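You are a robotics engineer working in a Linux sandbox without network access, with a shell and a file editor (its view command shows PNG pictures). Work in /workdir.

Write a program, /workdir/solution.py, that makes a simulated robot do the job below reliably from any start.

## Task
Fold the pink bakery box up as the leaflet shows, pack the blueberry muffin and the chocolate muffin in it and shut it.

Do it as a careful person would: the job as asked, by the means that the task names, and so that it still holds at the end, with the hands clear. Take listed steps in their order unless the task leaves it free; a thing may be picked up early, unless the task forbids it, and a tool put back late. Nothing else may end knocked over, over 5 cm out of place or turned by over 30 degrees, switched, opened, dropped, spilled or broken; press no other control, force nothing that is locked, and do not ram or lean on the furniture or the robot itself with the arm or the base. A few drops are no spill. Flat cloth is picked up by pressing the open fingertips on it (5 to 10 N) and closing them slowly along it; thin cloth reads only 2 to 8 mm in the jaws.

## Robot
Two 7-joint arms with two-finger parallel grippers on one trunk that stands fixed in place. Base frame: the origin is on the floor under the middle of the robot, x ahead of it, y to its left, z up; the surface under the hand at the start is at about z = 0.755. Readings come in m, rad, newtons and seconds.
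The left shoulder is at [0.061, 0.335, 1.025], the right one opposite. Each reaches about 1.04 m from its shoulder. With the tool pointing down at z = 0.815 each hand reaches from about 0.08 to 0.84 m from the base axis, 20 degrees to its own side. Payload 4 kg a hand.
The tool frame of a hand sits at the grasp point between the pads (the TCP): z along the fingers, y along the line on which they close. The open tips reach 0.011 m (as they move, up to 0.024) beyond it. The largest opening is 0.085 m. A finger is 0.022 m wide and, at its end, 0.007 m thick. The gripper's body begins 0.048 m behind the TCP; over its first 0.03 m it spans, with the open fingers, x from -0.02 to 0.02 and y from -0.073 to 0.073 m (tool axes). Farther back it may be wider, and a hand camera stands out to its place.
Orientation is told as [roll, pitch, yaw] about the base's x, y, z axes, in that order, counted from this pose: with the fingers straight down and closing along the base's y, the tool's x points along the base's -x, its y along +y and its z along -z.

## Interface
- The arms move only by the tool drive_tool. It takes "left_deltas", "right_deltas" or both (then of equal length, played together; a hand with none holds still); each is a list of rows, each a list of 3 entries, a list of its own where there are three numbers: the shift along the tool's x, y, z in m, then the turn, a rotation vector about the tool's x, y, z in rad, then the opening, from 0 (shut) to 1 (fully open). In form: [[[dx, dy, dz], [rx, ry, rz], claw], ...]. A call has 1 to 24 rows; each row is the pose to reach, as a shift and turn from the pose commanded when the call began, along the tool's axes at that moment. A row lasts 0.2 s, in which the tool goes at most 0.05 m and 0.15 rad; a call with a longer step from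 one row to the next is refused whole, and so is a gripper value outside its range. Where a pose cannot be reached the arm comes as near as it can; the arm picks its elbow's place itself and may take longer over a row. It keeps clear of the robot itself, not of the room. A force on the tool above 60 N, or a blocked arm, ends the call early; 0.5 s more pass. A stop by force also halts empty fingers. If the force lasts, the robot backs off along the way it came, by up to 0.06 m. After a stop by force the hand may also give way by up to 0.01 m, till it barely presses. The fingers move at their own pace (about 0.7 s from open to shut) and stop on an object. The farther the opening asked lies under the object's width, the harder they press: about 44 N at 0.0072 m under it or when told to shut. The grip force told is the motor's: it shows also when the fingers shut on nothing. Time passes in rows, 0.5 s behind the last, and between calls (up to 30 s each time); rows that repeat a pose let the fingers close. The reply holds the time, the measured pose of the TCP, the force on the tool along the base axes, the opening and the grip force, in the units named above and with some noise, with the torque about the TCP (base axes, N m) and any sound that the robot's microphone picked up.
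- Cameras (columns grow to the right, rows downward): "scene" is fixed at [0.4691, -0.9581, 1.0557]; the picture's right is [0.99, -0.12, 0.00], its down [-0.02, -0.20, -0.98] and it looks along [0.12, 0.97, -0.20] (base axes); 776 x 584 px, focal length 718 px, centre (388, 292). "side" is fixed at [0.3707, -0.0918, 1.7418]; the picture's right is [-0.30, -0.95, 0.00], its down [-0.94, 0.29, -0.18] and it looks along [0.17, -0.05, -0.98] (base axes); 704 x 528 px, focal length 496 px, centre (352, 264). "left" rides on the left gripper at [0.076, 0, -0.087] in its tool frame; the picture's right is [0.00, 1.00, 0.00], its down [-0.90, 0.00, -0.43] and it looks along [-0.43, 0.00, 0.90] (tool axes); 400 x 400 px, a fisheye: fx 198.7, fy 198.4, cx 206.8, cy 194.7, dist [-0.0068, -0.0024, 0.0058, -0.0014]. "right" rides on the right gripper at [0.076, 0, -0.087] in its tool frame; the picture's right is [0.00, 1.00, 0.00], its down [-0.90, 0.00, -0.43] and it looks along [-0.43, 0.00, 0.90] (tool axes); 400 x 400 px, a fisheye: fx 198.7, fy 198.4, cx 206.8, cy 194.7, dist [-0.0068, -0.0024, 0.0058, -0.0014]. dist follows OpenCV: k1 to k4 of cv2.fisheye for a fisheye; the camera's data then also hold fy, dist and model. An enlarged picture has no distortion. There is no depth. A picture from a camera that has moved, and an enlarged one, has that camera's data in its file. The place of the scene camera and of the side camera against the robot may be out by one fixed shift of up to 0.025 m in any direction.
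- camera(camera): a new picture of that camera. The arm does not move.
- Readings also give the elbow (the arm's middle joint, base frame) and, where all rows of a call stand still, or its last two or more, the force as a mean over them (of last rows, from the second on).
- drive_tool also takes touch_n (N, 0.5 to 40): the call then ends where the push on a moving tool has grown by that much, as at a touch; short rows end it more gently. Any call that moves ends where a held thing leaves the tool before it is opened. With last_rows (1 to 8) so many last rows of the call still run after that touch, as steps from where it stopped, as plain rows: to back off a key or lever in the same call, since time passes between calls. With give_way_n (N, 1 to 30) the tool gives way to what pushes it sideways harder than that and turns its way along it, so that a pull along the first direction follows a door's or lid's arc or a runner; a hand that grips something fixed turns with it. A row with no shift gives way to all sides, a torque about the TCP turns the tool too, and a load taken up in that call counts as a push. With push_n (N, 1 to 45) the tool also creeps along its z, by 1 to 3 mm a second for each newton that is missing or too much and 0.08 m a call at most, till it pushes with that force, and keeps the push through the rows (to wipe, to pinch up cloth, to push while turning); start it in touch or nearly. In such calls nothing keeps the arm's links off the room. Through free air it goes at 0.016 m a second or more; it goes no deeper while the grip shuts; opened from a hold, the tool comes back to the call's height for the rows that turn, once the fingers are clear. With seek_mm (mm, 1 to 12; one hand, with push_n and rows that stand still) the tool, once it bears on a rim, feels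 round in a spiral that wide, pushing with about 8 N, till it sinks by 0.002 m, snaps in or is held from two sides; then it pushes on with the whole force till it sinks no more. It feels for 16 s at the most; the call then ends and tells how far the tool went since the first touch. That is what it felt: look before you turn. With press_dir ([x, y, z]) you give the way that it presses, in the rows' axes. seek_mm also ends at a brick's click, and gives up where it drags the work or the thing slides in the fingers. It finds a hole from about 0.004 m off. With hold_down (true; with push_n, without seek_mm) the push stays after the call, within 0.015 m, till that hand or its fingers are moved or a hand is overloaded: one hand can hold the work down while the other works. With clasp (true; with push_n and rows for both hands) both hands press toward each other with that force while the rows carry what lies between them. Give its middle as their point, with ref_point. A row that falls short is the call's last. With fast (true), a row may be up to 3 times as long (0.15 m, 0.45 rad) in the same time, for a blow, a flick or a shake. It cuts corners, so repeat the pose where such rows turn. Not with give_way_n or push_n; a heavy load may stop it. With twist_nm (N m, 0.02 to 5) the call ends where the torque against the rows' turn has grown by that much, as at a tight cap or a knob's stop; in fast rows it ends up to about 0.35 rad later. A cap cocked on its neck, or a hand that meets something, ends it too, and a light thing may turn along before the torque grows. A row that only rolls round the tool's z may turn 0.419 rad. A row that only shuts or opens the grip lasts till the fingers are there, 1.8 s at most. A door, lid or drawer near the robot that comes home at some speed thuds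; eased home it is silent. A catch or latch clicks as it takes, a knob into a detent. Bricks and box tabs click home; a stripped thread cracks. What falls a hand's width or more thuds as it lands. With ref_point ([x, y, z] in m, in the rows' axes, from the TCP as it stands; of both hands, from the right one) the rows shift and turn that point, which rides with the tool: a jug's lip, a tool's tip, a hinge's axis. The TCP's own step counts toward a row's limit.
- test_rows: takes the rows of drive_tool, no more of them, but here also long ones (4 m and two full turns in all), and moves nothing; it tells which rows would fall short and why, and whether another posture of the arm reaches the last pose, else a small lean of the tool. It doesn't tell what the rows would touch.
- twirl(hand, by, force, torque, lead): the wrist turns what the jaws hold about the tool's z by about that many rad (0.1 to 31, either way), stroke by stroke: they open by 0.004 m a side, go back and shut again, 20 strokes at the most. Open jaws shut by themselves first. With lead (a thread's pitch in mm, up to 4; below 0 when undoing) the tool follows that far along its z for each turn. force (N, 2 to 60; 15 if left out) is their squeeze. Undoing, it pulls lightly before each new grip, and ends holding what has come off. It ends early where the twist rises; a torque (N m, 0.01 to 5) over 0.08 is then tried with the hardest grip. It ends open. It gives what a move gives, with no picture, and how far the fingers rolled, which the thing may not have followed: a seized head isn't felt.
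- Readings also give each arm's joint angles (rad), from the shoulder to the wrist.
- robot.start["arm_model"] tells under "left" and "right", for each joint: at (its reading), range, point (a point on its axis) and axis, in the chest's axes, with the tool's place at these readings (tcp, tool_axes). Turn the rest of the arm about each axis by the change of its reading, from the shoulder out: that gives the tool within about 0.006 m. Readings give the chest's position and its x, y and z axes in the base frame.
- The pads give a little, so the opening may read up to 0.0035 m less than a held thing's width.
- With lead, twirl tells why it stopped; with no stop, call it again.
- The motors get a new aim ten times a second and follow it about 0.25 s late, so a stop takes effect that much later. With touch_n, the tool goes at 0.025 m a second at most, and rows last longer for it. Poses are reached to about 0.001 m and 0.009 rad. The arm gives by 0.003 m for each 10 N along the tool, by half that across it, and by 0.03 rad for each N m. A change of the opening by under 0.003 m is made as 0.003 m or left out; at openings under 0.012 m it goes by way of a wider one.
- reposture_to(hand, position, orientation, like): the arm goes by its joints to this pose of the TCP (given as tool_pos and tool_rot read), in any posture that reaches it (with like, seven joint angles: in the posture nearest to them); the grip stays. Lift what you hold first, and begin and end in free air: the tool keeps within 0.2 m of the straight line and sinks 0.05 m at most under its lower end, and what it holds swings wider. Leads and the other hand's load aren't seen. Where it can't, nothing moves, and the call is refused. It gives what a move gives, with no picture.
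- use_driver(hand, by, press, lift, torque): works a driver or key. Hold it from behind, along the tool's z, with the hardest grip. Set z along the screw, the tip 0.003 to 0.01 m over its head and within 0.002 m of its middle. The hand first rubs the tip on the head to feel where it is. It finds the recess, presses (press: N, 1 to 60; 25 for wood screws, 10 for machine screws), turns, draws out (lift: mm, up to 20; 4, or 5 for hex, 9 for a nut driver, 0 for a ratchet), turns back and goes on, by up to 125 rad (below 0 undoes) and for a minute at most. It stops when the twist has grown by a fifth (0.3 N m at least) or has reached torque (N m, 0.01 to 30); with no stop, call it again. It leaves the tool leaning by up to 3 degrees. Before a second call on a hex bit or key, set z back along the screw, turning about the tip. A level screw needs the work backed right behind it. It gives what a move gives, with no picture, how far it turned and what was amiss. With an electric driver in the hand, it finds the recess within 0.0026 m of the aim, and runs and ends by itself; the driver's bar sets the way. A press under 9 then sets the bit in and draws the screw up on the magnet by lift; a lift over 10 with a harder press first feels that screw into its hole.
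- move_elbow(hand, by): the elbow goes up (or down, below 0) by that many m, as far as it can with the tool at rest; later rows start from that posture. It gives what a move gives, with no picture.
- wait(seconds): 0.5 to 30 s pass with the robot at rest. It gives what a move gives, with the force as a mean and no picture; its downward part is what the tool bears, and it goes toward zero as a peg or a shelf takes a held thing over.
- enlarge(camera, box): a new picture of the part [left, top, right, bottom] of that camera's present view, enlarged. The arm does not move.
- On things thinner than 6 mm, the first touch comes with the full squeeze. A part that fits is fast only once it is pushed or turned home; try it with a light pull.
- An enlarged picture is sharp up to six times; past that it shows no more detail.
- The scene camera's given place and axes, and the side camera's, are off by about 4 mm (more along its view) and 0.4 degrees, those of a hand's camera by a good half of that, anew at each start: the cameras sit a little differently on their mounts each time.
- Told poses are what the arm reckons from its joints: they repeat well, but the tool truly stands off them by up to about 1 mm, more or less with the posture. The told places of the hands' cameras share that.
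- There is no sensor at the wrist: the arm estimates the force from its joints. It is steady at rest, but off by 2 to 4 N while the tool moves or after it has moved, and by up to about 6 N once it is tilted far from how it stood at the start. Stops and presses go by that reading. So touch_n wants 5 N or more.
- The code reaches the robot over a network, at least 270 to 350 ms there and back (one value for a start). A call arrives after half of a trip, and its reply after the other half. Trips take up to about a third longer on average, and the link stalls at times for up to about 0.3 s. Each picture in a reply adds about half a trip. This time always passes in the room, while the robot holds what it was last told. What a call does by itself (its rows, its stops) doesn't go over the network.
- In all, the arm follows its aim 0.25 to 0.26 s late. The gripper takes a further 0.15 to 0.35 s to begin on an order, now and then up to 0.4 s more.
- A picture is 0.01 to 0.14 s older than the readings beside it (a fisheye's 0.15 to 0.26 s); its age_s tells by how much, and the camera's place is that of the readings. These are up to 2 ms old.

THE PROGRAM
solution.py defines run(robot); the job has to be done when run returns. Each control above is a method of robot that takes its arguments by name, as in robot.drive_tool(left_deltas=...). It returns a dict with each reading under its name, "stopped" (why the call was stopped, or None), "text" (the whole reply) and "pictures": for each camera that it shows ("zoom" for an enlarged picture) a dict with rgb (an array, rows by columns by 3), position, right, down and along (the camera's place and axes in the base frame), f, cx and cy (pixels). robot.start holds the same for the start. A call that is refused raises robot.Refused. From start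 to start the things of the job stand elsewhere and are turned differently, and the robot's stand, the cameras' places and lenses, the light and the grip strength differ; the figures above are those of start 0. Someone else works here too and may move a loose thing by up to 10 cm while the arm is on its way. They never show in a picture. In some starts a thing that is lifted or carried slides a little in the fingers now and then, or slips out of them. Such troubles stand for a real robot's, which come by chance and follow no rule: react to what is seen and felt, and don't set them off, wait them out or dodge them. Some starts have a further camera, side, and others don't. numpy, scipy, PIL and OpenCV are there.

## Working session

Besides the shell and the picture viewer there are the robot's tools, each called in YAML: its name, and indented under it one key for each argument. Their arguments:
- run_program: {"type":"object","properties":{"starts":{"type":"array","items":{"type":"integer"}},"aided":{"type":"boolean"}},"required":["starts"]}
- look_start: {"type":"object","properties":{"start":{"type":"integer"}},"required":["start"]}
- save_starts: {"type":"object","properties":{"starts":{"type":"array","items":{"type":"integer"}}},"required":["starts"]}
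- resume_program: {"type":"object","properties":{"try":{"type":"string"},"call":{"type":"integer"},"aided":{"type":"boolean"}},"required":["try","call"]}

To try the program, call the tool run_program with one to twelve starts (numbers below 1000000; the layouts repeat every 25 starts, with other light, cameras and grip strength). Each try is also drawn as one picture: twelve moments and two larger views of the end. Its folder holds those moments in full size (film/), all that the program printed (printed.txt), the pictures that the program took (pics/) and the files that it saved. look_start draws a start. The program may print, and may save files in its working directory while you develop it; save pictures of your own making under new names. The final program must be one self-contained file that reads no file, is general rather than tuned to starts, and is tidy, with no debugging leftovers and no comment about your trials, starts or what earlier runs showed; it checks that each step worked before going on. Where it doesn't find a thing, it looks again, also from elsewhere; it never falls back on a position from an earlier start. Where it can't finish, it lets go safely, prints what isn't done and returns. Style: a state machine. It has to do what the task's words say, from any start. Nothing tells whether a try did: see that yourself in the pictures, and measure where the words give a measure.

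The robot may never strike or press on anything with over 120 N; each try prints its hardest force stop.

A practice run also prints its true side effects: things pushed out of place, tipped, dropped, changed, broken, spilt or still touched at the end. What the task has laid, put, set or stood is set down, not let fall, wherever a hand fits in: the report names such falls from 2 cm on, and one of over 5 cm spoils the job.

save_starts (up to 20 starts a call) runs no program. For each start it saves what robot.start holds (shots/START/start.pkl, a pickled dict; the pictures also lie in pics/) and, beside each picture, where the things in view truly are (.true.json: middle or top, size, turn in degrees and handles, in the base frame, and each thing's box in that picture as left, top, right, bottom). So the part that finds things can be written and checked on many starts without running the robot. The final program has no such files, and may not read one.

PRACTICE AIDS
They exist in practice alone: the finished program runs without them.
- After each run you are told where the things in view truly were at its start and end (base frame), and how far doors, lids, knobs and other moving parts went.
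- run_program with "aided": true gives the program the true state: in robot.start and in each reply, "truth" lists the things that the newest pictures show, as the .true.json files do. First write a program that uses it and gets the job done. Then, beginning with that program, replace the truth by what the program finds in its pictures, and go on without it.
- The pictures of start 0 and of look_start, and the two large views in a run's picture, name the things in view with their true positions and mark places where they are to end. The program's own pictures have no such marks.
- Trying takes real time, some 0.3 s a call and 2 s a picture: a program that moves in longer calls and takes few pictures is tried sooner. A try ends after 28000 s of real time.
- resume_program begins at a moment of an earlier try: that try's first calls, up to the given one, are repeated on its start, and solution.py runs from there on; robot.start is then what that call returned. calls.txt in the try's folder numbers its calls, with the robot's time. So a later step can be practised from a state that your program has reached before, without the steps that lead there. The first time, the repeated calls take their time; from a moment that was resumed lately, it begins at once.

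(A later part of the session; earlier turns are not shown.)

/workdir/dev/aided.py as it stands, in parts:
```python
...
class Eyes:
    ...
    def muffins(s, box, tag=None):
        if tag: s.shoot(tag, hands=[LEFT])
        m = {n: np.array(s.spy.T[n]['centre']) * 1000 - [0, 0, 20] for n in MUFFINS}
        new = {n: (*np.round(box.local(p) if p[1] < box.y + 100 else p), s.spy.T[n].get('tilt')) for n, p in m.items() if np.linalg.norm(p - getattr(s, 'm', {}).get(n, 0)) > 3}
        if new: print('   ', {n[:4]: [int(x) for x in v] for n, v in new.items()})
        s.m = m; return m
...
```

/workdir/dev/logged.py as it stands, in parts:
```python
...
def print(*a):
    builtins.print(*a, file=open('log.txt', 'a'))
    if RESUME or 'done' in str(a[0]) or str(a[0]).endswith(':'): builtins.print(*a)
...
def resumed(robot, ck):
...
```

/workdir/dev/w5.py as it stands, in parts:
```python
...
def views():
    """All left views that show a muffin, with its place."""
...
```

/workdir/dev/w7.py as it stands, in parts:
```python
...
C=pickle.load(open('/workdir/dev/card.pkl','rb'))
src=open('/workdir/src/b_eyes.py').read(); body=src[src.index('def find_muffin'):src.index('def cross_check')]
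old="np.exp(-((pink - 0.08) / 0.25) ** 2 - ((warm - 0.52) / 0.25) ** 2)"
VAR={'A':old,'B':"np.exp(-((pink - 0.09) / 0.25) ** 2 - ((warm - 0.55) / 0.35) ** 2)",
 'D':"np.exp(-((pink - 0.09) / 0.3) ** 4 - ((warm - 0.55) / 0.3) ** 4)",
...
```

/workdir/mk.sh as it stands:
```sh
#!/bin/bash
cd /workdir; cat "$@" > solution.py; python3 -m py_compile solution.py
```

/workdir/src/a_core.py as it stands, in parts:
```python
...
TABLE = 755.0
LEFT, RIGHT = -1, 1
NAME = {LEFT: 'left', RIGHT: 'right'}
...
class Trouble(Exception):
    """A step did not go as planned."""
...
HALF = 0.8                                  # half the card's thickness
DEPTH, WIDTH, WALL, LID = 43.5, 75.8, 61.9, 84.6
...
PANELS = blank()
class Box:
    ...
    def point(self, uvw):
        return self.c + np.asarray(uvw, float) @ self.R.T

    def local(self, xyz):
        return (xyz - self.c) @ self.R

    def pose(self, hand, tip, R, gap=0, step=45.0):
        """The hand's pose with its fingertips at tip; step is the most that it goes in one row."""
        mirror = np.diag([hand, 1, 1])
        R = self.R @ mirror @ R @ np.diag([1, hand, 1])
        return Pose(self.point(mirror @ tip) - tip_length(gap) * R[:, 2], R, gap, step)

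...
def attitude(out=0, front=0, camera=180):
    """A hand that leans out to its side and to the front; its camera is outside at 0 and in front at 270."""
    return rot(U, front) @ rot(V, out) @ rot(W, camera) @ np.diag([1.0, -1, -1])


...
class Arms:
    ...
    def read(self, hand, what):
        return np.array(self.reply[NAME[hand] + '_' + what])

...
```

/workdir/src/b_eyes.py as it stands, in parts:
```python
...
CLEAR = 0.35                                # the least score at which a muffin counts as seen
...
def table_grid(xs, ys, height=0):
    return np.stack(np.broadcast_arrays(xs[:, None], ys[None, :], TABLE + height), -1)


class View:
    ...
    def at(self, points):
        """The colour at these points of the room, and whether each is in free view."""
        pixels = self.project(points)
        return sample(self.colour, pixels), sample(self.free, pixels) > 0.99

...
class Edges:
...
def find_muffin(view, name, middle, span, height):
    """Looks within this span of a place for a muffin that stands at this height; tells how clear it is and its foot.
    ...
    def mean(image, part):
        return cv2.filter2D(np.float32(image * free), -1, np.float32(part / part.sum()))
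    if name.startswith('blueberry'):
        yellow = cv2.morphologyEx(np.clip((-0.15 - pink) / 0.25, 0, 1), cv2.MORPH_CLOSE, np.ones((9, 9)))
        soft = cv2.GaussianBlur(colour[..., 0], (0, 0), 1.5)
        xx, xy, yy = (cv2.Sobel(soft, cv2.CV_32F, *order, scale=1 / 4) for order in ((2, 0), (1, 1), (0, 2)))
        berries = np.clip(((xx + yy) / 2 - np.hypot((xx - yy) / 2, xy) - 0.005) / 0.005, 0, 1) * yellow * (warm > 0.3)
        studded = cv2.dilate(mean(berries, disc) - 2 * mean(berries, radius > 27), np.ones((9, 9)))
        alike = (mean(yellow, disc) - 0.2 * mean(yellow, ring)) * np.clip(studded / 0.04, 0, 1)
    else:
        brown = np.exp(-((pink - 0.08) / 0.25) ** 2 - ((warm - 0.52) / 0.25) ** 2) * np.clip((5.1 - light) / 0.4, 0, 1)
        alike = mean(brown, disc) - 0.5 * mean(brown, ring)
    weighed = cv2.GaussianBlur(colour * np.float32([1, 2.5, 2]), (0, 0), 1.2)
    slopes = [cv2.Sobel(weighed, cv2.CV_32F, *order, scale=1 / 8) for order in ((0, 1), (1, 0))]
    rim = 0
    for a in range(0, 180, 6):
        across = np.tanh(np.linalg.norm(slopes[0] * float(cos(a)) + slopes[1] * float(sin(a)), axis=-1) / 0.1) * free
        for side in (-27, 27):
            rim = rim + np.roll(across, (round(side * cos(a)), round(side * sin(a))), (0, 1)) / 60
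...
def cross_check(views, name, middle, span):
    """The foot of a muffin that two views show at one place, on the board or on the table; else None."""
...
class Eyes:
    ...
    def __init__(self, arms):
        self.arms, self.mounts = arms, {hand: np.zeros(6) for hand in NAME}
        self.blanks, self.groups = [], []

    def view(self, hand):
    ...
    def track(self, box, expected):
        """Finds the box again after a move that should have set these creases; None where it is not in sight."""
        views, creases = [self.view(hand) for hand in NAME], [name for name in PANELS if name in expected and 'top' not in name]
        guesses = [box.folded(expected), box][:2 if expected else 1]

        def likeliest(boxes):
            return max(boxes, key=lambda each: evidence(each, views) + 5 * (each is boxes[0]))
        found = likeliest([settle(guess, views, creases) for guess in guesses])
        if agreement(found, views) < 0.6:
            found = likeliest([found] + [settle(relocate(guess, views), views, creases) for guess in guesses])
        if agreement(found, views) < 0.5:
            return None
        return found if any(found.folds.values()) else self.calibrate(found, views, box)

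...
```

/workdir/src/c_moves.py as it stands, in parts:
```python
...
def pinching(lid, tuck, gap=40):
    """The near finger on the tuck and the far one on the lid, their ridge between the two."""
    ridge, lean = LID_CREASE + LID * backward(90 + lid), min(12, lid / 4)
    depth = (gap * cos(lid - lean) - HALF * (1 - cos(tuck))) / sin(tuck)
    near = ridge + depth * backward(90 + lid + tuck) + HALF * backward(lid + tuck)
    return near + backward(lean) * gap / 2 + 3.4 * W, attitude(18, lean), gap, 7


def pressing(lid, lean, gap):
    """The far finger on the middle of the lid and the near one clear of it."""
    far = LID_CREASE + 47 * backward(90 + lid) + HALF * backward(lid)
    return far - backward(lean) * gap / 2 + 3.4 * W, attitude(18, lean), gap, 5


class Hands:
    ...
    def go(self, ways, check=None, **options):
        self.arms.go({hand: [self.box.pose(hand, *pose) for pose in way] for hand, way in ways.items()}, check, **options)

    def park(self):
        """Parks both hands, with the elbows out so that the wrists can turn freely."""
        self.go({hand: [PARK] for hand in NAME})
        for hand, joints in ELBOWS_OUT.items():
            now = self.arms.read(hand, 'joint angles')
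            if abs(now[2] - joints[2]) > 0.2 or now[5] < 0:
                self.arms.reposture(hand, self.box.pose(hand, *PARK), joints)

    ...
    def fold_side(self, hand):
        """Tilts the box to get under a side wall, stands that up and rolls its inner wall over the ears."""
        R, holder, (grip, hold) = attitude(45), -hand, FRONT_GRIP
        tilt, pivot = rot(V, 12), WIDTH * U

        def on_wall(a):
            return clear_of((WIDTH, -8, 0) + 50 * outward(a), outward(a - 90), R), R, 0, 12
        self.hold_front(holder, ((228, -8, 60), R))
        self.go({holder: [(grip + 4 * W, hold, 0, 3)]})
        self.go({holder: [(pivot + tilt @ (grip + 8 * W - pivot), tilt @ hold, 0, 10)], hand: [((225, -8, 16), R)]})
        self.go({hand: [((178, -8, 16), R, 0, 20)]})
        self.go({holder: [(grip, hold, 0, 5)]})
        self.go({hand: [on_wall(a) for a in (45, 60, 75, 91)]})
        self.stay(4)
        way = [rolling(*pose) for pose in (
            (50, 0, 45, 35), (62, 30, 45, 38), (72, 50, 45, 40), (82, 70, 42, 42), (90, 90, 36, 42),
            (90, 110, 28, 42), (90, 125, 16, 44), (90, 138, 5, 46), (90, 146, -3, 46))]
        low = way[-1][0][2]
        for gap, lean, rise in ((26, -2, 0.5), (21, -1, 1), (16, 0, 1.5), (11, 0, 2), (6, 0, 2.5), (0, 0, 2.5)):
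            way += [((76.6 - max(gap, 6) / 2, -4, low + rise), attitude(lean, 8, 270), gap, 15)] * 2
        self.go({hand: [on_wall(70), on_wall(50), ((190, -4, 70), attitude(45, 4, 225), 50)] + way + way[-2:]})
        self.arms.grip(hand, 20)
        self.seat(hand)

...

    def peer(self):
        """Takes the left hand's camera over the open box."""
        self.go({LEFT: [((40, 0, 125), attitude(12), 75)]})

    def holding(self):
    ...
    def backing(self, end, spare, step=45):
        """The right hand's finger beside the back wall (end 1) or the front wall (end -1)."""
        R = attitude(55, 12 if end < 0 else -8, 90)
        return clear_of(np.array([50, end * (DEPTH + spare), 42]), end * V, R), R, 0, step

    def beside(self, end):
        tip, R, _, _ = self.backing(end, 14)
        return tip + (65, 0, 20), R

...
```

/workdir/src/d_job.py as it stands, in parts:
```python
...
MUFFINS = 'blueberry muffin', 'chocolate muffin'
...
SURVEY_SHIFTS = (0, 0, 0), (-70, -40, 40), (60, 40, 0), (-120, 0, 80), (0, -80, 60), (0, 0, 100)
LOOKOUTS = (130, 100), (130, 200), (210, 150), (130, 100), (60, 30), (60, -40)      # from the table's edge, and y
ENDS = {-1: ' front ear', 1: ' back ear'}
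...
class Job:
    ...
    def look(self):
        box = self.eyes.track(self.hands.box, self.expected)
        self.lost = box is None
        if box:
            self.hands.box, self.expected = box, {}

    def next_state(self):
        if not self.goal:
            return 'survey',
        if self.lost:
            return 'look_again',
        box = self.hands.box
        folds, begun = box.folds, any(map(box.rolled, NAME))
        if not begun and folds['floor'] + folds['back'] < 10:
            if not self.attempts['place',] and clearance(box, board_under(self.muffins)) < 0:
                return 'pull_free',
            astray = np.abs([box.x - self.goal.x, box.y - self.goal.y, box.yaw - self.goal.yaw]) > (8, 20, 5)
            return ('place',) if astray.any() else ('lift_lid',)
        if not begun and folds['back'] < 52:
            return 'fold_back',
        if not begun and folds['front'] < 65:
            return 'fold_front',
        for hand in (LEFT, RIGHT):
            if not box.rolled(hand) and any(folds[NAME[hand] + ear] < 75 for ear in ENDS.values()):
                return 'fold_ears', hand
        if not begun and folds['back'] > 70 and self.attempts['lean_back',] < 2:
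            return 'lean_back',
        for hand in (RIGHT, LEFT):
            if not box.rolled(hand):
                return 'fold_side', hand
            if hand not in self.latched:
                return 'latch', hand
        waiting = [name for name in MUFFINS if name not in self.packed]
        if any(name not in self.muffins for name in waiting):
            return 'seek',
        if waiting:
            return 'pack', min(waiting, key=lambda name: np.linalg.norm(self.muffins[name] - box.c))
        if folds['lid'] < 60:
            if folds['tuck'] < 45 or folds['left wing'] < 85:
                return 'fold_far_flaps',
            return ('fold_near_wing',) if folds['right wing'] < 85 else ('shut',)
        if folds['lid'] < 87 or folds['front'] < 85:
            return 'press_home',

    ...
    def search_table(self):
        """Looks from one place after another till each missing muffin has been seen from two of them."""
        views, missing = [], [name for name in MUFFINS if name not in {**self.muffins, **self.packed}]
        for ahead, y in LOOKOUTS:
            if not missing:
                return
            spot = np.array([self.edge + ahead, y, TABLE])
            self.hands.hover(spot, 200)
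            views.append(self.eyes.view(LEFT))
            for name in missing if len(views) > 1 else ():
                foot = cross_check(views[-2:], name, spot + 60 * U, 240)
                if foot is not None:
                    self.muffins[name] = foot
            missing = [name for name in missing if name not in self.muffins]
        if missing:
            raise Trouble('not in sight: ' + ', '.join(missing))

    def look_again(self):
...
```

```bash
cd /workdir; cp -r src src_bak_059; python3 - <<'E'
import re
def sub(f,a,b):
    s=open(f).read(); assert s.count(a)==1,(f,a,s.count(a)); open(f,'w').write(s.replace(a,b))
B,C,D='src/b_eyes.py','src/c_moves.py','src/d_job.py'
sub(B,"np.exp(-((pink - 0.08) / 0.25) ** 2 - ((warm - 0.52) / 0.25) ** 2)","np.exp(-((pink - 0.09) / 0.25) ** 2 - ((warm - 0.55) / 0.35) ** 2)")
sub(B,"        self.blanks, self.groups = [], []\n","        self.blanks, self.groups, self.views = [], [], []\n")
sub(B,"""        views, creases = [self.view(hand) for hand in NAME], [name for name in PANELS if name in expected and 'top' not in name]
""","""        views = self.views = [self.view(hand) for hand in NAME]
        creases = [name for name in PANELS if name in expected and 'top' not in name]
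""")
open(B,'a').write('''
    def lid_flush(self, box):
        """Whether the last views show the dark slit on the lid's far side, which a lid that stands proud hides."""
        for hand, view in zip(NAME, self.views):
            across = table_grid(-hand * np.arange(56, 78, 0.5), np.arange(-34, -10, 3.0), WALL - TABLE)
            light = view.at(box.point(across))[0][..., 0].mean(1)
            banks = np.minimum(np.maximum.accumulate(light), np.maximum.accumulate(light[::-1])[::-1])
            if np.max(banks - light) > 0.25:
                return True
        return False
''')
sub(C,"""        self.go({holder: [(grip, hold, 0, 5)]})
""","""        self.go({holder: [(grip, hold, 0, 5)]})
        if self.arms.read(holder, 'contact_force')[2] > 12:
            raise Trouble('the front wall has slipped in the fingers')
""")
sub(C,"""    def peer(self):
        \"\"\"Takes the left hand's camera over the open box.\"\"\"
        self.go({LEFT: [((40, 0, 125), attitude(12), 75)]})
""","""    def peer(self, u):
        \"\"\"Takes the left hand's camera over the open box.\"\"\"
        self.go({LEFT: [((u, 0, 125), attitude(12), 75)]})
""")
sub(D,"""        box = self.hands.box
        self.hands.peer()
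        view, self.packed = self.eyes.view(LEFT), {}
        for name in MUFFINS:
            score, foot = find_muffin(view, name, box.c, 60, 2 * HALF)
            if score > CLEAR and np.all(np.abs(box.local(foot)[:2]) < (WIDTH, DEPTH)):
                self.packed[name] = box.local(foot)[0]
        self.hands.park()
""","""        box, self.packed = self.hands.box, {}
        for u in (40, 65):
            self.hands.peer(u)
            view = self.eyes.view(LEFT)
            for name in MUFFINS:
                score, foot = find_muffin(view, name, box.c, 52, 2 * HALF)
                if score > CLEAR and abs(box.local(foot)[1]) < DEPTH:
                    self.packed[name] = box.local(foot)[0]
            if not self.missing():
                break
        self.hands.park()
""")
sub(D,"""        views, missing = [], [name for name in MUFFINS if name not in {**self.muffins, **self.packed}]
        for ahead, y in LOOKOUTS:
            if not missing:
                return
""","""        views = []
        for ahead, y in LOOKOUTS:
            if not self.missing():
                return
""")
sub(D,"""            for name in missing if len(views) > 1 else ():
                foot = cross_check(views[-2:], name, spot + 60 * U, 240)
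                if foot is not None:
                    self.muffins[name] = foot
            missing = [name for name in missing if name not in self.muffins]
        if missing:
            raise Trouble('not in sight: ' + ', '.join(missing))
""","""            for name in self.missing() if len(views) > 1 else ():
                foot = cross_check(views[-2:], name, spot + 100 * U, 240)
                if foot is not None:
                    self.muffins[name] = foot
        if self.missing():
            raise Trouble('not in sight: ' + ', '.join(self.missing()))
""")
sub(D,"""        waiting = [name for name in MUFFINS if name not in self.packed]
        if any(name not in self.muffins for name in waiting):
            return 'seek',
""","""        if self.missing():
            return 'seek',
        waiting = [name for name in MUFFINS if name not in self.packed]
""")
sub(D,"""    def next_state(self):
""","""    def missing(self):
        return [name for name in MUFFINS if name not in self.muffins and name not in self.packed]

    def next_state(self):
""")
sub(D,"if folds['lid'] < 87 or folds['front'] < 85:","if folds['lid'] < 80 or folds['front'] < 85 or not self.eyes.lid_flush(box):")
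sub(D,"LOOKOUTS = (130, 100), (130, 200), (210, 150), (130, 100), (60, 30), (60, -40) ","LOOKOUTS = (85, 110), (85, 210), (170, 160), (85, 110), (40, 40), (40, -40) ")
E
cat dev/x5.py; cat > dev/x6.py <<'E'
def run(robot):
    j, report = resumed(robot, ('059_start20', 178)); h = j.hands
    def depth():
        out = []
        for hand, view in zip(NAME, j.eyes.views):
            across = table_grid(-hand * np.arange(56, 78, 0.5), np.arange(-34, -10, 3.0), WALL - TABLE)
            light = view.at(h.box.point(across))[0][..., 0].mean(1)
            out.append(round(float(np.max(np.minimum(np.maximum.accumulate(light), np.maximum.accumulate(light[::-1])[::-1]) - light)), 2))
        print('depth', out, j.next_state())
    lid, tuck = np.clip(h.box.folds['lid'] - 3, 0, 44), max(54, h.box.folds['tuck'] - 6)
    tip, R, gap, _ = pinching(lid, tuck)
    h.go({RIGHT: [h.beside(1), h.backing(1, 14, 25), h.backing(1, -1, 6)],
             LEFT: [((130, -5, 215), attitude(30), gap), ((*tip[:2], 215), attitude(24), gap), (tip + 10 * W, R, gap, 20)]})
    h.go({LEFT: [pinching(lid, a) for a in np.linspace(tuck, 108, 6)]
             + [pinching(*pose) for pose in ((10, 110), (20, 111), (30, 113), (40, 117), (46, 120)) if pose[0] > lid]})
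    h.go({LEFT: [pinching(*pose) for pose in ((51, 120), (56, 120), (60, 116), (65, 111), (70, 106), (75, 102))]}, touch_n=12)
    h.go({RIGHT: [h.backing(1, 8, 6), h.beside(1), h.beside(-1), h.backing(-1, 14, 25), h.backing(-1, 0, 6)]})
    h.go({LEFT: [pressing(75, 9, 46), pressing(76, 5, 54), pressing(78, 2, 64), pressing(80, 2, 70)]})
    tip, R, gap, _ = pressing(72, 2, 70)
    for a in (80, 84, 87, 90):
        h.go({LEFT: [(tip + (30, 0, 50), R, gap), (tip, R, gap, 20)][:2 * (a > 80)] + [pressing(a, 2, 70)] * 3, RIGHT: [h.beside(-1), h.backing(-1, 14, 25), h.backing(-1, 0, 6)][-1 if a == 80 else 0:]})
        h.go({LEFT: [(tip, R, gap, 6), (tip + (30, 0, 60), R, gap)], RIGHT: [h.backing(-1, 10, 6), h.beside(-1)]}); h.park()
        report(str(a), 'lid fro tuc bac'); j.expected = {'back': 90, 'lid': 91, 'tuck': 88, 'front': 88}; j.look(); depth()
    j.run(); report('end', 'lid fro tuc bac')
E
./mk.sh src/a_core.py src/b_eyes.py src/c_moves.py src/d_job.py dev/logged.py dev/x6.py
```

```text
def run(robot):
    j, report = resumed(robot, CK); H = j.hands; A = j.arms
    def rep(tag):
        for c in j.eyes.cams: A.call('camera', camera=c)
        s = A.robot; b = j.eyes.box(); R, sh = b.frames()['tuck']; tip = b.local(R @ [0, 246, 0] + sh)
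        print(tag, 'box', H.box.local(b.c)[:2], b.yaw, *[f"{n}={b.folds[n]:.0f}" for n in ('front', 'back', 'lid', 'tuck')], 'tip', tip[1:], 'F', *[A.read(h, 'contact_force') for h in NAME], 'gap', round(A.aim[LEFT].gap, 1), A.measured(LEFT).gap)
    old = H.go
    def go(ways, check=None):
        if list(ways) == [LEFT] and len(ways[LEFT]) == 16:
            w = ways[LEFT]
            for a, b in ((0, 6), (6, 9), (9, 11), (11, 12), (12, 16)): old({LEFT: w[a:b]}); rep(b)
        else: old(ways); rep('')
    H.go = go
    H.shut(); H.stay(30); rep('later')
CK = ('050_start36', 178)
```

resume_program:
  try: "059_start20"
  call: 178
  aided: true

```text
start 20: the program ran to its end; ended at 596 s after 37 calls; force stops 0; side effects: none; picture: runs/060_start20/film.png
truly, at the start (base frame, m): pink bakery box middle [0.471, -0.134, 0.756], turned -104.0 degrees; blueberry muffin middle [0.486, 0.162, 0.787], turned 85.0 degrees; pink bakery box inside top [0.474, -0.135, 0.757], turned -104.0 degrees; chocolate muffin middle [0.586, 0.154, 0.787], turned 125.0 degrees; muffin board middle [0.536, 0.158, 0.761], turned -95.0 degrees; pink bakery box left inner wall middle [0.512, 0.033, 0.756], turned to -0.0 degrees (shut 90.0, open 0.0); pink bakery box right back ear middle [0.519, -0.241, 0.756], turned to 0.0 degrees (shut 90.0, open 0.0); pink bakery box left wall top middle [0.504, 0.002, 0.756], turned to -0.0 degrees (shut 90.0, open 0.0); pink bakery box back wall middle [0.543, -0.152, 0.756], turned to -0.0 degrees (shut 90.0, open 0.0); pink bakery box right outer wall middle [0.445, -0.238, 0.756], turned to -0.0 degrees (shut 90.0, open 0.0); pink bakery box right wall top middle [0.437, -0.271, 0.756], turned to -0.0 degrees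 (shut 90.0, open 0.0); pink bakery box right lid wing middle [0.592, -0.257, 0.756], turned to 0.0 degrees (shut 90.0, open 0.0); pink bakery box lid middle [0.614, -0.17, 0.756], turned to -0.0 degrees (shut 90.0, open 0.0); pink bakery box left outer wall middle [0.496, -0.03, 0.756], turned to -0.0 degrees (shut 90.0, open 0.0); pink bakery box right front ear middle [0.378, -0.206, 0.756], turned to -0.0 degrees (shut 90.0, open 0.0); pink bakery box right inner wall middle [0.429, -0.302, 0.756], turned to -0.0 degrees (shut 90.0, open 0.0)
truly, at the end (base frame, m): pink bakery box middle [0.423, -0.186, 0.756], turned -89.0 degrees; blueberry muffin middle [0.439, -0.215, 0.777], turned 17.0 degrees; pink bakery box inside top [0.427, -0.186, 0.757], turned -89.0 degrees; chocolate muffin middle [0.437, -0.156, 0.777], turned 56.0 degrees; pink bakery box left wall top middle [0.421, -0.113, 0.818], turned to 87.7 degrees (shut 90.0, open 0.0); pink bakery box right wall top middle [0.425, -0.26, 0.818], turned to 90.5 degrees (shut 90.0, open 0.0); pink bakery box left outer wall middle [0.421, -0.11, 0.787], turned to 89.6 degrees (shut 90.0, open 0.0); pink bakery box right outer wall middle [0.425, -0.262, 0.787], turned to 89.6 degrees (shut 90.0, open 0.0); pink bakery box left front ear middle [0.396, -0.113, 0.785], turned to 89.3 degrees (shut 90.0, open 0.0); pink bakery box right front ear middle [0.4, -0.261, 0.785], turned to 89.3 degrees (shut 90.0, open 0.0); pink bakery box left inner wall middle [0.421, -0.116, 0.788], turned to 91.6 degrees (shut 90.0, open 0.0); pink bakery box left lid wing middle [0.422, -0.12, 0.793], turned to 93.7 degrees (shut 90.0, open 0.0); pink bakery box right inner wall middle [0.425, -0.257, 0.788], turned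 to 88.8 degrees (shut 90.0, open 0.0); pink bakery box right lid wing middle [0.426, -0.252, 0.793], turned to 95.8 degrees (shut 90.0, open 0.0); pink bakery box left back ear middle [0.445, -0.112, 0.785], turned to 89.4 degrees (shut 90.0, open 0.0); pink bakery box right back ear middle [0.449, -0.259, 0.785], turned to 89.4 degrees (shut 90.0, open 0.0)
truly, parts that move: pink bakery box left inner wall turns from 90 (shut) to 0 (open) degrees: -0 at the start, -0 to 100.3 on the way, 91.6 at the end; pink bakery box right back ear turns from 90 (shut) to 0 (open) degrees: 0 at the start, -19.3 to 153.7 on the way, 89.4 at the end; pink bakery box left wall top turns from 90 (shut) to 0 (open) degrees: -0 at the start, -0 to 88.2 on the way, 87.7 at the end; pink bakery box back wall turns from 90 (shut) to 0 (open) degrees: -0 at the start, -0 to 146.4 on the way, 91.2 at the end; pink bakery box right outer wall turns from 90 (shut) to 0 (open) degrees: -0 at the start, -0 to 90.4 on the way, 89.6 at the end; pink bakery box right wall top turns from 90 (shut) to 0 (open) degrees: -0 at the start, -0 to 91.2 on the way, 90.5 at the end; pink bakery box right lid wing turns from 90 (shut) to 0 (open) degrees: 0 at the start, -0.3 to 162.9 on the way, 95.8 at the end; pink bakery box lid turns from 90 (shut) to 0 (open) degrees: -0 at the start, -3.3 to 91.5 on the way, 91.5 at the end
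[187] 80 [-2.7 -1.8] -90.0  F [-0.3 -0.3  0.1] [0.1 2.3 1.1] gap 0.0 0.0
[189] t=534 resumed [ 421.9 -187.5  -89.6] [-2.2 -3. ] ag=0.94 fro=90 bac=87 lid=82 tuc=87 (2s)
        err [ 0.5 -1.1  0.4] 
depth [0.0, 0.0] ('press_home',)
[193] 84 [-0.5  1.1] -90.0  F [-0.9  0.3 -0.3] [-0.3  2.2  1.4] gap 0.0 0.0
[195] t=547 press_home [ 420.9 -186.8  -89.8] [-0.7 -1. ] ag=0.94 fro=90 bac=86 lid=87 tuc=84 (2s)
        err [-0.2 -2.1  0.2] 
depth [0.0, 0.0] ('press_home',)
[199] 87 [0.2 1.1] -90.0  F [-0.6 -0.6  0.7] [-0.3  2.3  0.4] gap 0.0 0.0
[201] t=561 press_home [ 419.8 -186.8  -89.7] [ 0. -1.] ag=0.90 fro=90 bac=86 lid=89 tuc=81 (2s)
        err [-0.2 -2.2  0.3] 
depth [0.0, 0.0] ('press_home',)
[205] 90 [0.2 1.2] -90.0  F [-1.6  1.4  0. ] [0.  2.5 1.2] gap 0.0 0.0
[207] t=574 press_home [ 421.9 -186.5  -89.8] [-0.4  2. ] ag=0.97 fro=90 bac=89 lid=86 tuc=85 (2s)
        err [-0.5  0.9  0.2] 
depth [0.01, 0.09] ('press_home',)
[214] t=593 press_home [ 423.5 -186.7  -88.6] [0.2 1.6] ag=0.99 fro=90 lid=85 (1s)
        err [0.7 0.5 0.4] 
done
[215] end [-0.7 -0.4] -89.0  F [-1.1  0.1  0.3] [-0.5  1.8  1. ] gap 0.0 0.0
```

```bash
cd /workdir; sed -i 's/if np.max(banks - light) > 0.25:/if np.max(banks - light) > 0.2:/' src/b_eyes.py; ./mk.sh src/a_core.py src/b_eyes.py src/c_moves.py src/d_job.py dev/logged.py
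```

```text
(no output)
```

run_program:
  starts: [50,51,52,54,57,59,60,63,65,68,72,73]

```text
start 50: the program ran to its end; ended at 527 s after 189 calls; force stops 0; side effects: none; picture: runs/061_start50/film.png
truly, at the start (base frame, m): pink bakery box middle [0.513, -0.275, 0.756], turned -46.0 degrees; blueberry muffin middle [0.497, 0.079, 0.787], turned 63.0 degrees; pink bakery box inside top [0.516, -0.272, 0.757], turned -46.0 degrees; chocolate muffin middle [0.586, 0.033, 0.787], turned 103.0 degrees; muffin board middle [0.542, 0.056, 0.761], turned -117.0 degrees; pink bakery box right front ear middle [0.524, -0.392, 0.756], turned to -0.0 degrees (shut 90.0, open 0.0); pink bakery box right outer wall middle [0.587, -0.352, 0.756], turned to -0.0 degrees (shut 90.0, open 0.0); pink bakery box front wall middle [0.459, -0.326, 0.756], turned to 0.0 degrees (shut 90.0, open 0.0); pink bakery box right wall top middle [0.61, -0.376, 0.756], turned to -0.0 degrees (shut 90.0, open 0.0); pink bakery box right back ear middle [0.629, -0.291, 0.756], turned to 0.0 degrees (shut 90.0, open 0.0); pink bakery box back wall middle [0.567, -0.223, 0.756], turned to -0.0 degrees (shut 90.0, open 0.0); pink bakery box right inner wall middle [0.633, -0.4, 0.756], turned to -0.0 degrees (shut 90.0, open 0.0); pink bakery box left front ear middle [0.397, -0.259, 0.756], turned to -0.0 degrees (shut 90.0, open 0.0); pink bakery box left lid wing middle [0.557, -0.108, 0.756], turned to 0.0 degrees (shut 90.0, open 0.0); pink bakery box left outer wall middle [0.439, -0.198, 0.756], turned to -0.0 degrees (shut 90.0, open 0.0); pink bakery box left back ear middle [0.501, -0.158, 0.756], turned to 0.0 degrees (shut 90.0, open 0.0)
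truly, at the end (base frame, m): pink bakery box middle [0.476, -0.287, 0.756], turned -88.0 degrees; blueberry muffin middle [0.49, -0.257, 0.777], turned 5.0 degrees; pink bakery box inside top [0.48, -0.287, 0.757], turned -88.0 degrees; chocolate muffin middle [0.491, -0.316, 0.777], turned 46.0 degrees; pink bakery box left wall top middle [0.473, -0.213, 0.818], turned to 87.6 degrees (shut 90.0, open 0.0); pink bakery box right wall top middle [0.479, -0.361, 0.818], turned to 88.7 degrees (shut 90.0, open 0.0); pink bakery box left outer wall middle [0.473, -0.211, 0.787], turned to 89.6 degrees (shut 90.0, open 0.0); pink bakery box left front ear middle [0.448, -0.214, 0.785], turned to 89.3 degrees (shut 90.0, open 0.0); pink bakery box left inner wall middle [0.473, -0.216, 0.788], turned to 91.7 degrees (shut 90.0, open 0.0); pink bakery box left lid wing middle [0.475, -0.222, 0.794], turned to 97.5 degrees (shut 90.0, open 0.0); pink bakery box right outer wall middle [0.479, -0.363, 0.787], turned to 89.6 degrees (shut 90.0, open 0.0); pink bakery box right front ear middle [0.454, -0.362, 0.785], turned to 89.3 degrees (shut 90.0, open 0.0); pink bakery box right inner wall middle [0.479, -0.358, 0.788], turned to 90.6 degrees (shut 90.0, open 0.0); pink bakery box left back ear middle [0.497, -0.212, 0.785], turned to 89.4 degrees (shut 90.0, open 0.0); pink bakery box right lid wing middle [0.48, -0.35, 0.794], turned to 99.9 degrees (shut 90.0, open 0.0); pink bakery box right back ear middle [0.504, -0.36, 0.785], turned to 89.4 degrees (shut 90.0, open 0.0)
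truly, parts that move: pink bakery box right front ear turns from 90 (shut) to 0 (open) degrees: -0 at the start, -27.7 to 154.5 on the way, 89.3 at the end; pink bakery box right outer wall turns from 90 (shut) to 0 (open) degrees: -0 at the start, -0 to 90.4 on the way, 89.6 at the end; pink bakery box front wall turns from 90 (shut) to 0 (open) degrees: 0 at the start, 0 to 150.1 on the way, 89.3 at the end; pink bakery box right wall top turns from 90 (shut) to 0 (open) degrees: -0 at the start, -0 to 88.8 on the way, 88.7 at the end; pink bakery box right back ear turns from 90 (shut) to 0 (open) degrees: 0 at the start, -18.3 to 152.6 on the way, 89.4 at the end; pink bakery box back wall turns from 90 (shut) to 0 (open) degrees: -0 at the start, -0 to 146 on the way, 91.2 at the end; pink bakery box right inner wall turns from 90 (shut) to 0 (open) degrees: -0 at the start, -0 to 107 on the way, 90.6 at the end; pink bakery box left front ear turns from 90 (shut) to 0 (open) degrees: -0 at the start, -27.7 to 155.3 on the way, 89.3 at the end
done

start 51: the program ran to its end; ended at 558 s after 188 calls; force stops 0; side effects: none; picture: runs/061_start51/film.png
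truly, at the start (base frame, m): pink bakery box middle [0.437, -0.045, 0.756], turned -103.0 degrees; blueberry muffin middle [0.607, 0.192, 0.787], turned -107.0 degrees; pink bakery box inside top [0.441, -0.046, 0.757], turned -103.0 degrees; chocolate muffin middle [0.511, 0.221, 0.787], turned -67.0 degrees; muffin board middle [0.559, 0.207, 0.761], turned 73.0 degrees; pink bakery box right back ear middle [0.488, -0.151, 0.756], turned to 0.0 degrees (shut 90.0, open 0.0); pink bakery box right lid wing middle [0.561, -0.166, 0.756], turned to 0.0 degrees (shut 90.0, open 0.0); pink bakery box back wall middle [0.51, -0.062, 0.756], turned to -0.0 degrees (shut 90.0, open 0.0); pink bakery box lid middle [0.582, -0.078, 0.756], turned to -0.0 degrees (shut 90.0, open 0.0); pink bakery box right outer wall middle [0.414, -0.15, 0.756], turned to -0.0 degrees (shut 90.0, open 0.0); pink bakery box right wall top middle [0.406, -0.182, 0.756], turned to -0.0 degrees (shut 90.0, open 0.0); pink bakery box right inner wall middle [0.399, -0.214, 0.756], turned to -0.0 degrees (shut 90.0, open 0.0); pink bakery box tuck flap middle [0.65, -0.094, 0.756], turned to -0.0 degrees (shut 90.0, open 0.0); pink bakery box left inner wall middle [0.476, 0.123, 0.756], turned to -0.0 degrees (shut 90.0, open 0.0); pink bakery box right front ear middle [0.346, -0.119, 0.756], turned to -0.0 degrees (shut 90.0, open 0.0); pink bakery box left back ear middle [0.528, 0.028, 0.756], turned to 0.0 degrees (shut 90.0, open 0.0)
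truly, at the end (base frame, m): pink bakery box middle [0.42, -0.185, 0.756], turned -86.0 degrees; blueberry muffin middle [0.432, -0.154, 0.777], turned -179.0 degrees; pink bakery box inside top [0.424, -0.184, 0.757], turned -86.0 degrees; chocolate muffin middle [0.438, -0.212, 0.777], turned -138.0 degrees; pink bakery box left wall top middle [0.415, -0.111, 0.818], turned to 87.8 degrees (shut 90.0, open 0.0); pink bakery box right wall top middle [0.426, -0.258, 0.818], turned to 90.1 degrees (shut 90.0, open 0.0); pink bakery box left outer wall middle [0.415, -0.109, 0.787], turned to 89.6 degrees (shut 90.0, open 0.0); pink bakery box right front ear middle [0.401, -0.26, 0.785], turned to 89.3 degrees (shut 90.0, open 0.0); pink bakery box right outer wall middle [0.426, -0.26, 0.787], turned to 89.6 degrees (shut 90.0, open 0.0); pink bakery box left inner wall middle [0.415, -0.114, 0.788], turned to 91.5 degrees (shut 90.0, open 0.0); pink bakery box left front ear middle [0.39, -0.113, 0.785], turned to 89.4 degrees (shut 90.0, open 0.0); pink bakery box left lid wing middle [0.417, -0.12, 0.793], turned to 96.2 degrees (shut 90.0, open 0.0); pink bakery box right inner wall middle [0.425, -0.255, 0.788], turned to 89.3 degrees (shut 90.0, open 0.0); pink bakery box left back ear middle [0.439, -0.109, 0.785], turned to 89.4 degrees (shut 90.0, open 0.0); pink bakery box right lid wing middle [0.426, -0.25, 0.793], turned to 95.9 degrees (shut 90.0, open 0.0); pink bakery box right back ear middle [0.45, -0.256, 0.785], turned to 89.4 degrees (shut 90.0, open 0.0)
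truly, parts that move: pink bakery box right back ear turns from 90 (shut) to 0 (open) degrees: 0 at the start, -14.4 to 155.1 on the way, 89.4 at the end; pink bakery box right lid wing turns from 90 (shut) to 0 (open) degrees: 0 at the start, -0.5 to 162.8 on the way, 95.9 at the end; pink bakery box back wall turns from 90 (shut) to 0 (open) degrees: -0 at the start, -0 to 145.1 on the way, 91.2 at the end; pink bakery box lid turns from 90 (shut) to 0 (open) degrees: -0 at the start, -3.2 to 91.5 on the way, 91.5 at the end; pink bakery box right outer wall turns from 90 (shut) to 0 (open) degrees: -0 at the start, -0 to 90.4 on the way, 89.6 at the end; pink bakery box right wall top turns from 90 (shut) to 0 (open) degrees: -0 at the start, -0 to 90.1 on the way, 90.1 at the end; pink bakery box right inner wall turns from 90 (shut) to 0 (open) degrees: -0 at the start, -0 to 107.8 on the way, 89.3 at the end; pink bakery box tuck flap turns from 90 (shut) to 0 (open) degrees: -0 at the start, -0 to 114.3 on the way, 88.1 at the end
done

start 52: the program ran to its end; ended at 641 s after 235 calls; force stops 0; side effects: none; picture: runs/061_start52/film.png
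truly, at the start (base frame, m): pink bakery box middle [0.542, -0.097, 0.756], turned -108.0 degrees; blueberry muffin middle [0.65, 0.065, 0.789], turned 179.0 degrees; pink bakery box inside top [0.546, -0.099, 0.757], turned -108.0 degrees; chocolate muffin middle [0.651, 0.165, 0.788], turned -141.0 degrees; pink bakery box right outer wall middle [0.509, -0.199, 0.756], turned to -0.0 degrees (shut 90.0, open 0.0); pink bakery box right wall top middle [0.498, -0.231, 0.756], turned to 0.0 degrees (shut 90.0, open 0.0); pink bakery box right back ear middle [0.582, -0.208, 0.756], turned to -0.0 degrees (shut 90.0, open 0.0); pink bakery box right inner wall middle [0.488, -0.262, 0.756], turned to 0.0 degrees (shut 90.0, open 0.0); pink bakery box right front ear middle [0.444, -0.163, 0.756], turned to -0.0 degrees (shut 90.0, open 0.0); pink bakery box right lid wing middle [0.654, -0.229, 0.756], turned to 0.0 degrees (shut 90.0, open 0.0); pink bakery box back wall middle [0.613, -0.121, 0.756], turned to 0.1 degrees (shut 90.0, open 0.0); pink bakery box front wall middle [0.472, -0.075, 0.756], turned to -0.0 degrees (shut 90.0, open 0.0); pink bakery box lid middle [0.683, -0.143, 0.756], turned to 0.0 degrees (shut 90.0, open 0.0); pink bakery box left inner wall middle [0.596, 0.067, 0.756], turned to -0.1 degrees (shut 90.0, open 0.0); muffin board middle [0.65, 0.115, 0.762], turned -1.0 degrees; pink bakery box left wall top middle [0.585, 0.036, 0.756], turned to -0.1 degrees (shut 90.0, open 0.0)
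truly, at the end (base frame, m): pink bakery box middle [0.483, -0.259, 0.756], turned -91.0 degrees; blueberry muffin middle [0.497, -0.285, 0.777], turned 113.0 degrees; pink bakery box inside top [0.487, -0.259, 0.757], turned -91.0 degrees; chocolate muffin middle [0.498, -0.228, 0.777], turned 144.0 degrees; pink bakery box left wall top middle [0.484, -0.185, 0.818], turned to 87.3 degrees (shut 90.0, open 0.0); pink bakery box right wall top middle [0.482, -0.332, 0.818], turned to 89.2 degrees (shut 90.0, open 0.0); pink bakery box left outer wall middle [0.484, -0.183, 0.787], turned to 89.6 degrees (shut 90.0, open 0.0); pink bakery box left front ear middle [0.459, -0.185, 0.785], turned to 89.3 degrees (shut 90.0, open 0.0); pink bakery box right outer wall middle [0.482, -0.335, 0.787], turned to 89.6 degrees (shut 90.0, open 0.0); pink bakery box right front ear middle [0.456, -0.332, 0.785], turned to 89.3 degrees (shut 90.0, open 0.0); pink bakery box left inner wall middle [0.484, -0.188, 0.788], turned to 92.0 degrees (shut 90.0, open 0.0); pink bakery box left lid wing middle [0.485, -0.194, 0.793], turned to 96.1 degrees (shut 90.0, open 0.0); pink bakery box right inner wall middle [0.482, -0.33, 0.788], turned to 90.2 degrees (shut 90.0, open 0.0); pink bakery box right lid wing middle [0.483, -0.322, 0.794], turned to 99.7 degrees (shut 90.0, open 0.0); pink bakery box left back ear middle [0.508, -0.185, 0.785], turned to 89.4 degrees (shut 90.0, open 0.0); pink bakery box right back ear middle [0.506, -0.333, 0.785], turned to 89.4 degrees (shut 90.0, open 0.0)
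truly, parts that move: pink bakery box right outer wall turns from 90 (shut) to 0 (open) degrees: -0 at the start, -0 to 90.4 on the way, 89.6 at the end; pink bakery box right wall top turns from 90 (shut) to 0 (open) degrees: 0 at the start, 0 to 89.2 on the way, 89.2 at the end; pink bakery box right back ear turns from 90 (shut) to 0 (open) degrees: -0 at the start, -14.8 to 152.4 on the way, 89.4 at the end; pink bakery box right inner wall turns from 90 (shut) to 0 (open) degrees: 0 at the start, 0 to 107.7 on the way, 90.2 at the end; pink bakery box right front ear turns from 90 (shut) to 0 (open) degrees: -0 at the start, -27.6 to 154.7 on the way, 89.3 at the end; pink bakery box right lid wing turns from 90 (shut) to 0 (open) degrees: 0 at the start, -0.6 to 169.2 on the way, 99.7 at the end; pink bakery box back wall turns from 90 (shut) to 0 (open) degrees: 0.1 at the start, -0 to 145.3 on the way, 91.1 at the end; pink bakery box front wall turns from 90 (shut) to 0 (open) degrees: -0 at the start, -0 to 149.2 on the way, 89.2 at the end
done

start 54: the program ran to its end; ended at 667 s after 213 calls; force stops 0; side effects: none; picture: runs/061_start54/film.png
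truly, at the start (base frame, m): pink bakery box middle [0.472, -0.221, 0.756], turned -149.0 degrees; blueberry muffin middle [0.47, 0.112, 0.787], turned 81.0 degrees; pink bakery box inside top [0.474, -0.224, 0.757], turned -149.0 degrees; chocolate muffin middle [0.569, 0.097, 0.787], turned 121.0 degrees; pink bakery box back wall middle [0.51, -0.285, 0.756], turned to -0.0 degrees (shut 90.0, open 0.0); pink bakery box right back ear middle [0.429, -0.33, 0.756], turned to 0.0 degrees (shut 90.0, open 0.0); pink bakery box right outer wall middle [0.379, -0.275, 0.756], turned to -0.0 degrees (shut 90.0, open 0.0); pink bakery box lid middle [0.547, -0.348, 0.756], turned to -0.0 degrees (shut 90.0, open 0.0); pink bakery box front wall middle [0.434, -0.157, 0.756], turned to 0.0 degrees (shut 90.0, open 0.0); pink bakery box left back ear middle [0.588, -0.237, 0.756], turned to 0.0 degrees (shut 90.0, open 0.0); pink bakery box right wall top middle [0.351, -0.292, 0.756], turned to -0.0 degrees (shut 90.0, open 0.0); pink bakery box right lid wing middle [0.469, -0.394, 0.756], turned to 0.0 degrees (shut 90.0, open 0.0); pink bakery box right front ear middle [0.355, -0.205, 0.756], turned to -0.0 degrees (shut 90.0, open 0.0); pink bakery box left outer wall middle [0.564, -0.167, 0.756], turned to -0.0 degrees (shut 90.0, open 0.0); pink bakery box left lid wing middle [0.624, -0.302, 0.756], turned to 0.0 degrees (shut 90.0, open 0.0); pink bakery box right inner wall middle [0.323, -0.309, 0.756], turned to -0.0 degrees (shut 90.0, open 0.0)
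truly, at the end (base frame, m): pink bakery box middle [0.425, -0.231, 0.756], turned -91.0 degrees; blueberry muffin middle [0.47, 0.112, 0.787], turned 81.0 degrees; pink bakery box inside top [0.429, -0.231, 0.757], turned -91.0 degrees; chocolate muffin middle [0.569, 0.097, 0.787], turned 121.0 degrees; pink bakery box left wall top middle [0.426, -0.157, 0.818], turned to 88.1 degrees (shut 90.0, open 0.0); pink bakery box right wall top middle [0.424, -0.305, 0.818], turned to 89.9 degrees (shut 90.0, open 0.0); pink bakery box left lid wing middle [0.509, -0.142, 0.852], turned to 0.0 degrees (shut 90.0, open 0.0); pink bakery box right lid wing middle [0.506, -0.322, 0.852], turned to 1.2 degrees (shut 90.0, open 0.0); pink bakery box left outer wall middle [0.426, -0.155, 0.787], turned to 89.5 degrees (shut 90.0, open 0.0); pink bakery box right outer wall middle [0.424, -0.307, 0.787], turned to 89.5 degrees (shut 90.0, open 0.0); pink bakery box left front ear middle [0.401, -0.157, 0.785], turned to 89.3 degrees (shut 90.0, open 0.0); pink bakery box right front ear middle [0.399, -0.304, 0.785], turned to 89.3 degrees (shut 90.0, open 0.0); pink bakery box left inner wall middle [0.425, -0.16, 0.788], turned to 91.2 degrees (shut 90.0, open 0.0); pink bakery box right inner wall middle [0.424, -0.302, 0.788], turned to 89.4 degrees (shut 90.0, open 0.0); pink bakery box left back ear middle [0.464, -0.158, 0.79], turned to 89.9 degrees (shut 90.0, open 0.0); pink bakery box right back ear middle [0.462, -0.305, 0.79], turned to 89.4 degrees (shut 90.0, open 0.0)
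truly, parts that move: pink bakery box back wall turns from 90 (shut) to 0 (open) degrees: -0 at the start, -0 to 146.4 on the way, 65.9 at the end; pink bakery box right back ear turns from 90 (shut) to 0 (open) degrees: 0 at the start, -19.3 to 152.7 on the way, 89.4 at the end; pink bakery box right outer wall turns from 90 (shut) to 0 (open) degrees: -0 at the start, -0 to 90.4 on the way, 89.5 at the end; pink bakery box lid turns from 90 (shut) to 0 (open) degrees: -0 at the start, -0 to 7.6 on the way, 4.1 at the end; pink bakery box front wall turns from 90 (shut) to 0 (open) degrees: 0 at the start, 0 to 150.8 on the way, 89.7 at the end; pink bakery box left back ear turns from 90 (shut) to 0 (open) degrees: 0 at the start, -19.3 to 153.2 on the way, 89.9 at the end; pink bakery box right wall top turns from 90 (shut) to 0 (open) degrees: -0 at the start, -0 to 90 on the way, 89.9 at the end; pink bakery box right lid wing turns from 90 (shut) to 0 (open) degrees: 0 at the start, 0 to 1.4 on the way, 1.2 at the end
not done from this step on: latch

start 57: the program ran to its end; ended at 611 s after 224 calls; force stops 0; side effects: none; picture: runs/061_start57/film.png
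truly, at the start (base frame, m): pink bakery box middle [0.645, -0.171, 0.756], turned -67.0 degrees; blueberry muffin middle [0.643, 0.113, 0.787], turned 103.0 degrees; pink bakery box inside top [0.649, -0.169, 0.757], turned -67.0 degrees; chocolate muffin middle [0.74, 0.135, 0.787], turned 143.0 degrees; pink bakery box front wall middle [0.577, -0.199, 0.756], turned to 0.0 degrees (shut 90.0, open 0.0); pink bakery box left front ear middle [0.543, -0.114, 0.756], turned to -0.0 degrees (shut 90.0, open 0.0); pink bakery box right front ear middle [0.614, -0.284, 0.756], turned to -0.0 degrees (shut 90.0, open 0.0); pink bakery box left outer wall middle [0.604, -0.072, 0.756], turned to -0.0 degrees (shut 90.0, open 0.0); pink bakery box left wall top middle [0.591, -0.041, 0.756], turned to -0.0 degrees (shut 90.0, open 0.0); pink bakery box left inner wall middle [0.578, -0.011, 0.756], turned to -0.0 degrees (shut 90.0, open 0.0); pink bakery box right outer wall middle [0.686, -0.27, 0.756], turned to -0.0 degrees (shut 90.0, open 0.0)
truly, at the end (base frame, m): pink bakery box middle [0.581, -0.213, 0.756], turned -94.0 degrees; blueberry muffin middle [0.593, -0.242, 0.777], turned 34.0 degrees; pink bakery box inside top [0.585, -0.213, 0.757], turned -94.0 degrees; chocolate muffin middle [0.597, -0.186, 0.777], turned 65.0 degrees; pink bakery box left lid wing middle [0.628, -0.126, 0.86], turned to 0.0 degrees (shut 90.0, open 0.0); pink bakery box right lid wing middle [0.615, -0.306, 0.86], turned to -0.1 degrees (shut 90.0, open 0.0); pink bakery box left wall top middle [0.587, -0.139, 0.818], turned to 87.2 degrees (shut 90.0, open 0.0); pink bakery box right wall top middle [0.576, -0.287, 0.818], turned to 88.1 degrees (shut 90.0, open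 0.0); pink bakery box left outer wall middle [0.587, -0.137, 0.787], turned to 89.6 degrees (shut 90.0, open 0.0); pink bakery box right outer wall middle [0.576, -0.289, 0.787], turned to 89.6 degrees (shut 90.0, open 0.0); pink bakery box left front ear middle [0.562, -0.138, 0.785], turned to 89.3 degrees (shut 90.0, open 0.0); pink bakery box right front ear middle [0.551, -0.284, 0.785], turned to 89.3 degrees (shut 90.0, open 0.0); pink bakery box left inner wall middle [0.587, -0.142, 0.788], turned to 92.2 degrees (shut 90.0, open 0.0); pink bakery box right inner wall middle [0.576, -0.284, 0.788], turned to 91.2 degrees (shut 90.0, open 0.0); pink bakery box left back ear middle [0.612, -0.141, 0.785], turned to 89.3 degrees (shut 90.0, open 0.0); pink bakery box right back ear middle [0.601, -0.288, 0.785], turned to 89.3 degrees (shut 90.0, open 0.0)
truly, parts that move: pink bakery box front wall turns from 90 (shut) to 0 (open) degrees: 0 at the start, 0 to 141.4 on the way, 89.5 at the end; pink bakery box left front ear turns from 90 (shut) to 0 (open) degrees: -0 at the start, -7.2 to 156.1 on the way, 89.3 at the end; pink bakery box right front ear turns from 90 (shut) to 0 (open) degrees: -0 at the start, -7.2 to 154.8 on the way, 89.3 at the end; pink bakery box left outer wall turns from 90 (shut) to 0 (open) degrees: -0 at the start, -0 to 90.4 on the way, 89.6 at the end; pink bakery box left wall top turns from 90 (shut) to 0 (open) degrees: -0 at the start, -0 to 88.3 on the way, 87.2 at the end; pink bakery box left inner wall turns from 90 (shut) to 0 (open) degrees: -0 at the start, -0 to 106.6 on the way, 92.2 at the end; pink bakery box right outer wall turns from 90 (shut) to 0 (open) degrees: -0 at the start, -0 to 90.4 on the way, 89.6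 at the end; pink bakery box left back ear turns from 90 (shut) to 0 (open) degrees: 0 at the start, -17 to 150.7 on the way, 89.3 at the end
fold_far_flaps: a hand fell short
fold_far_flaps: a hand fell short
fold_far_flaps: a hand fell short
fold_far_flaps: a hand fell short
fold_far_flaps: a hand fell short
fold_far_flaps: a hand fell short
not done from this step on: fold far flaps

start 59: the program ran to its end; ended at 531 s after 193 calls; force stops 0; side effects: none; picture: runs/061_start59/film.png
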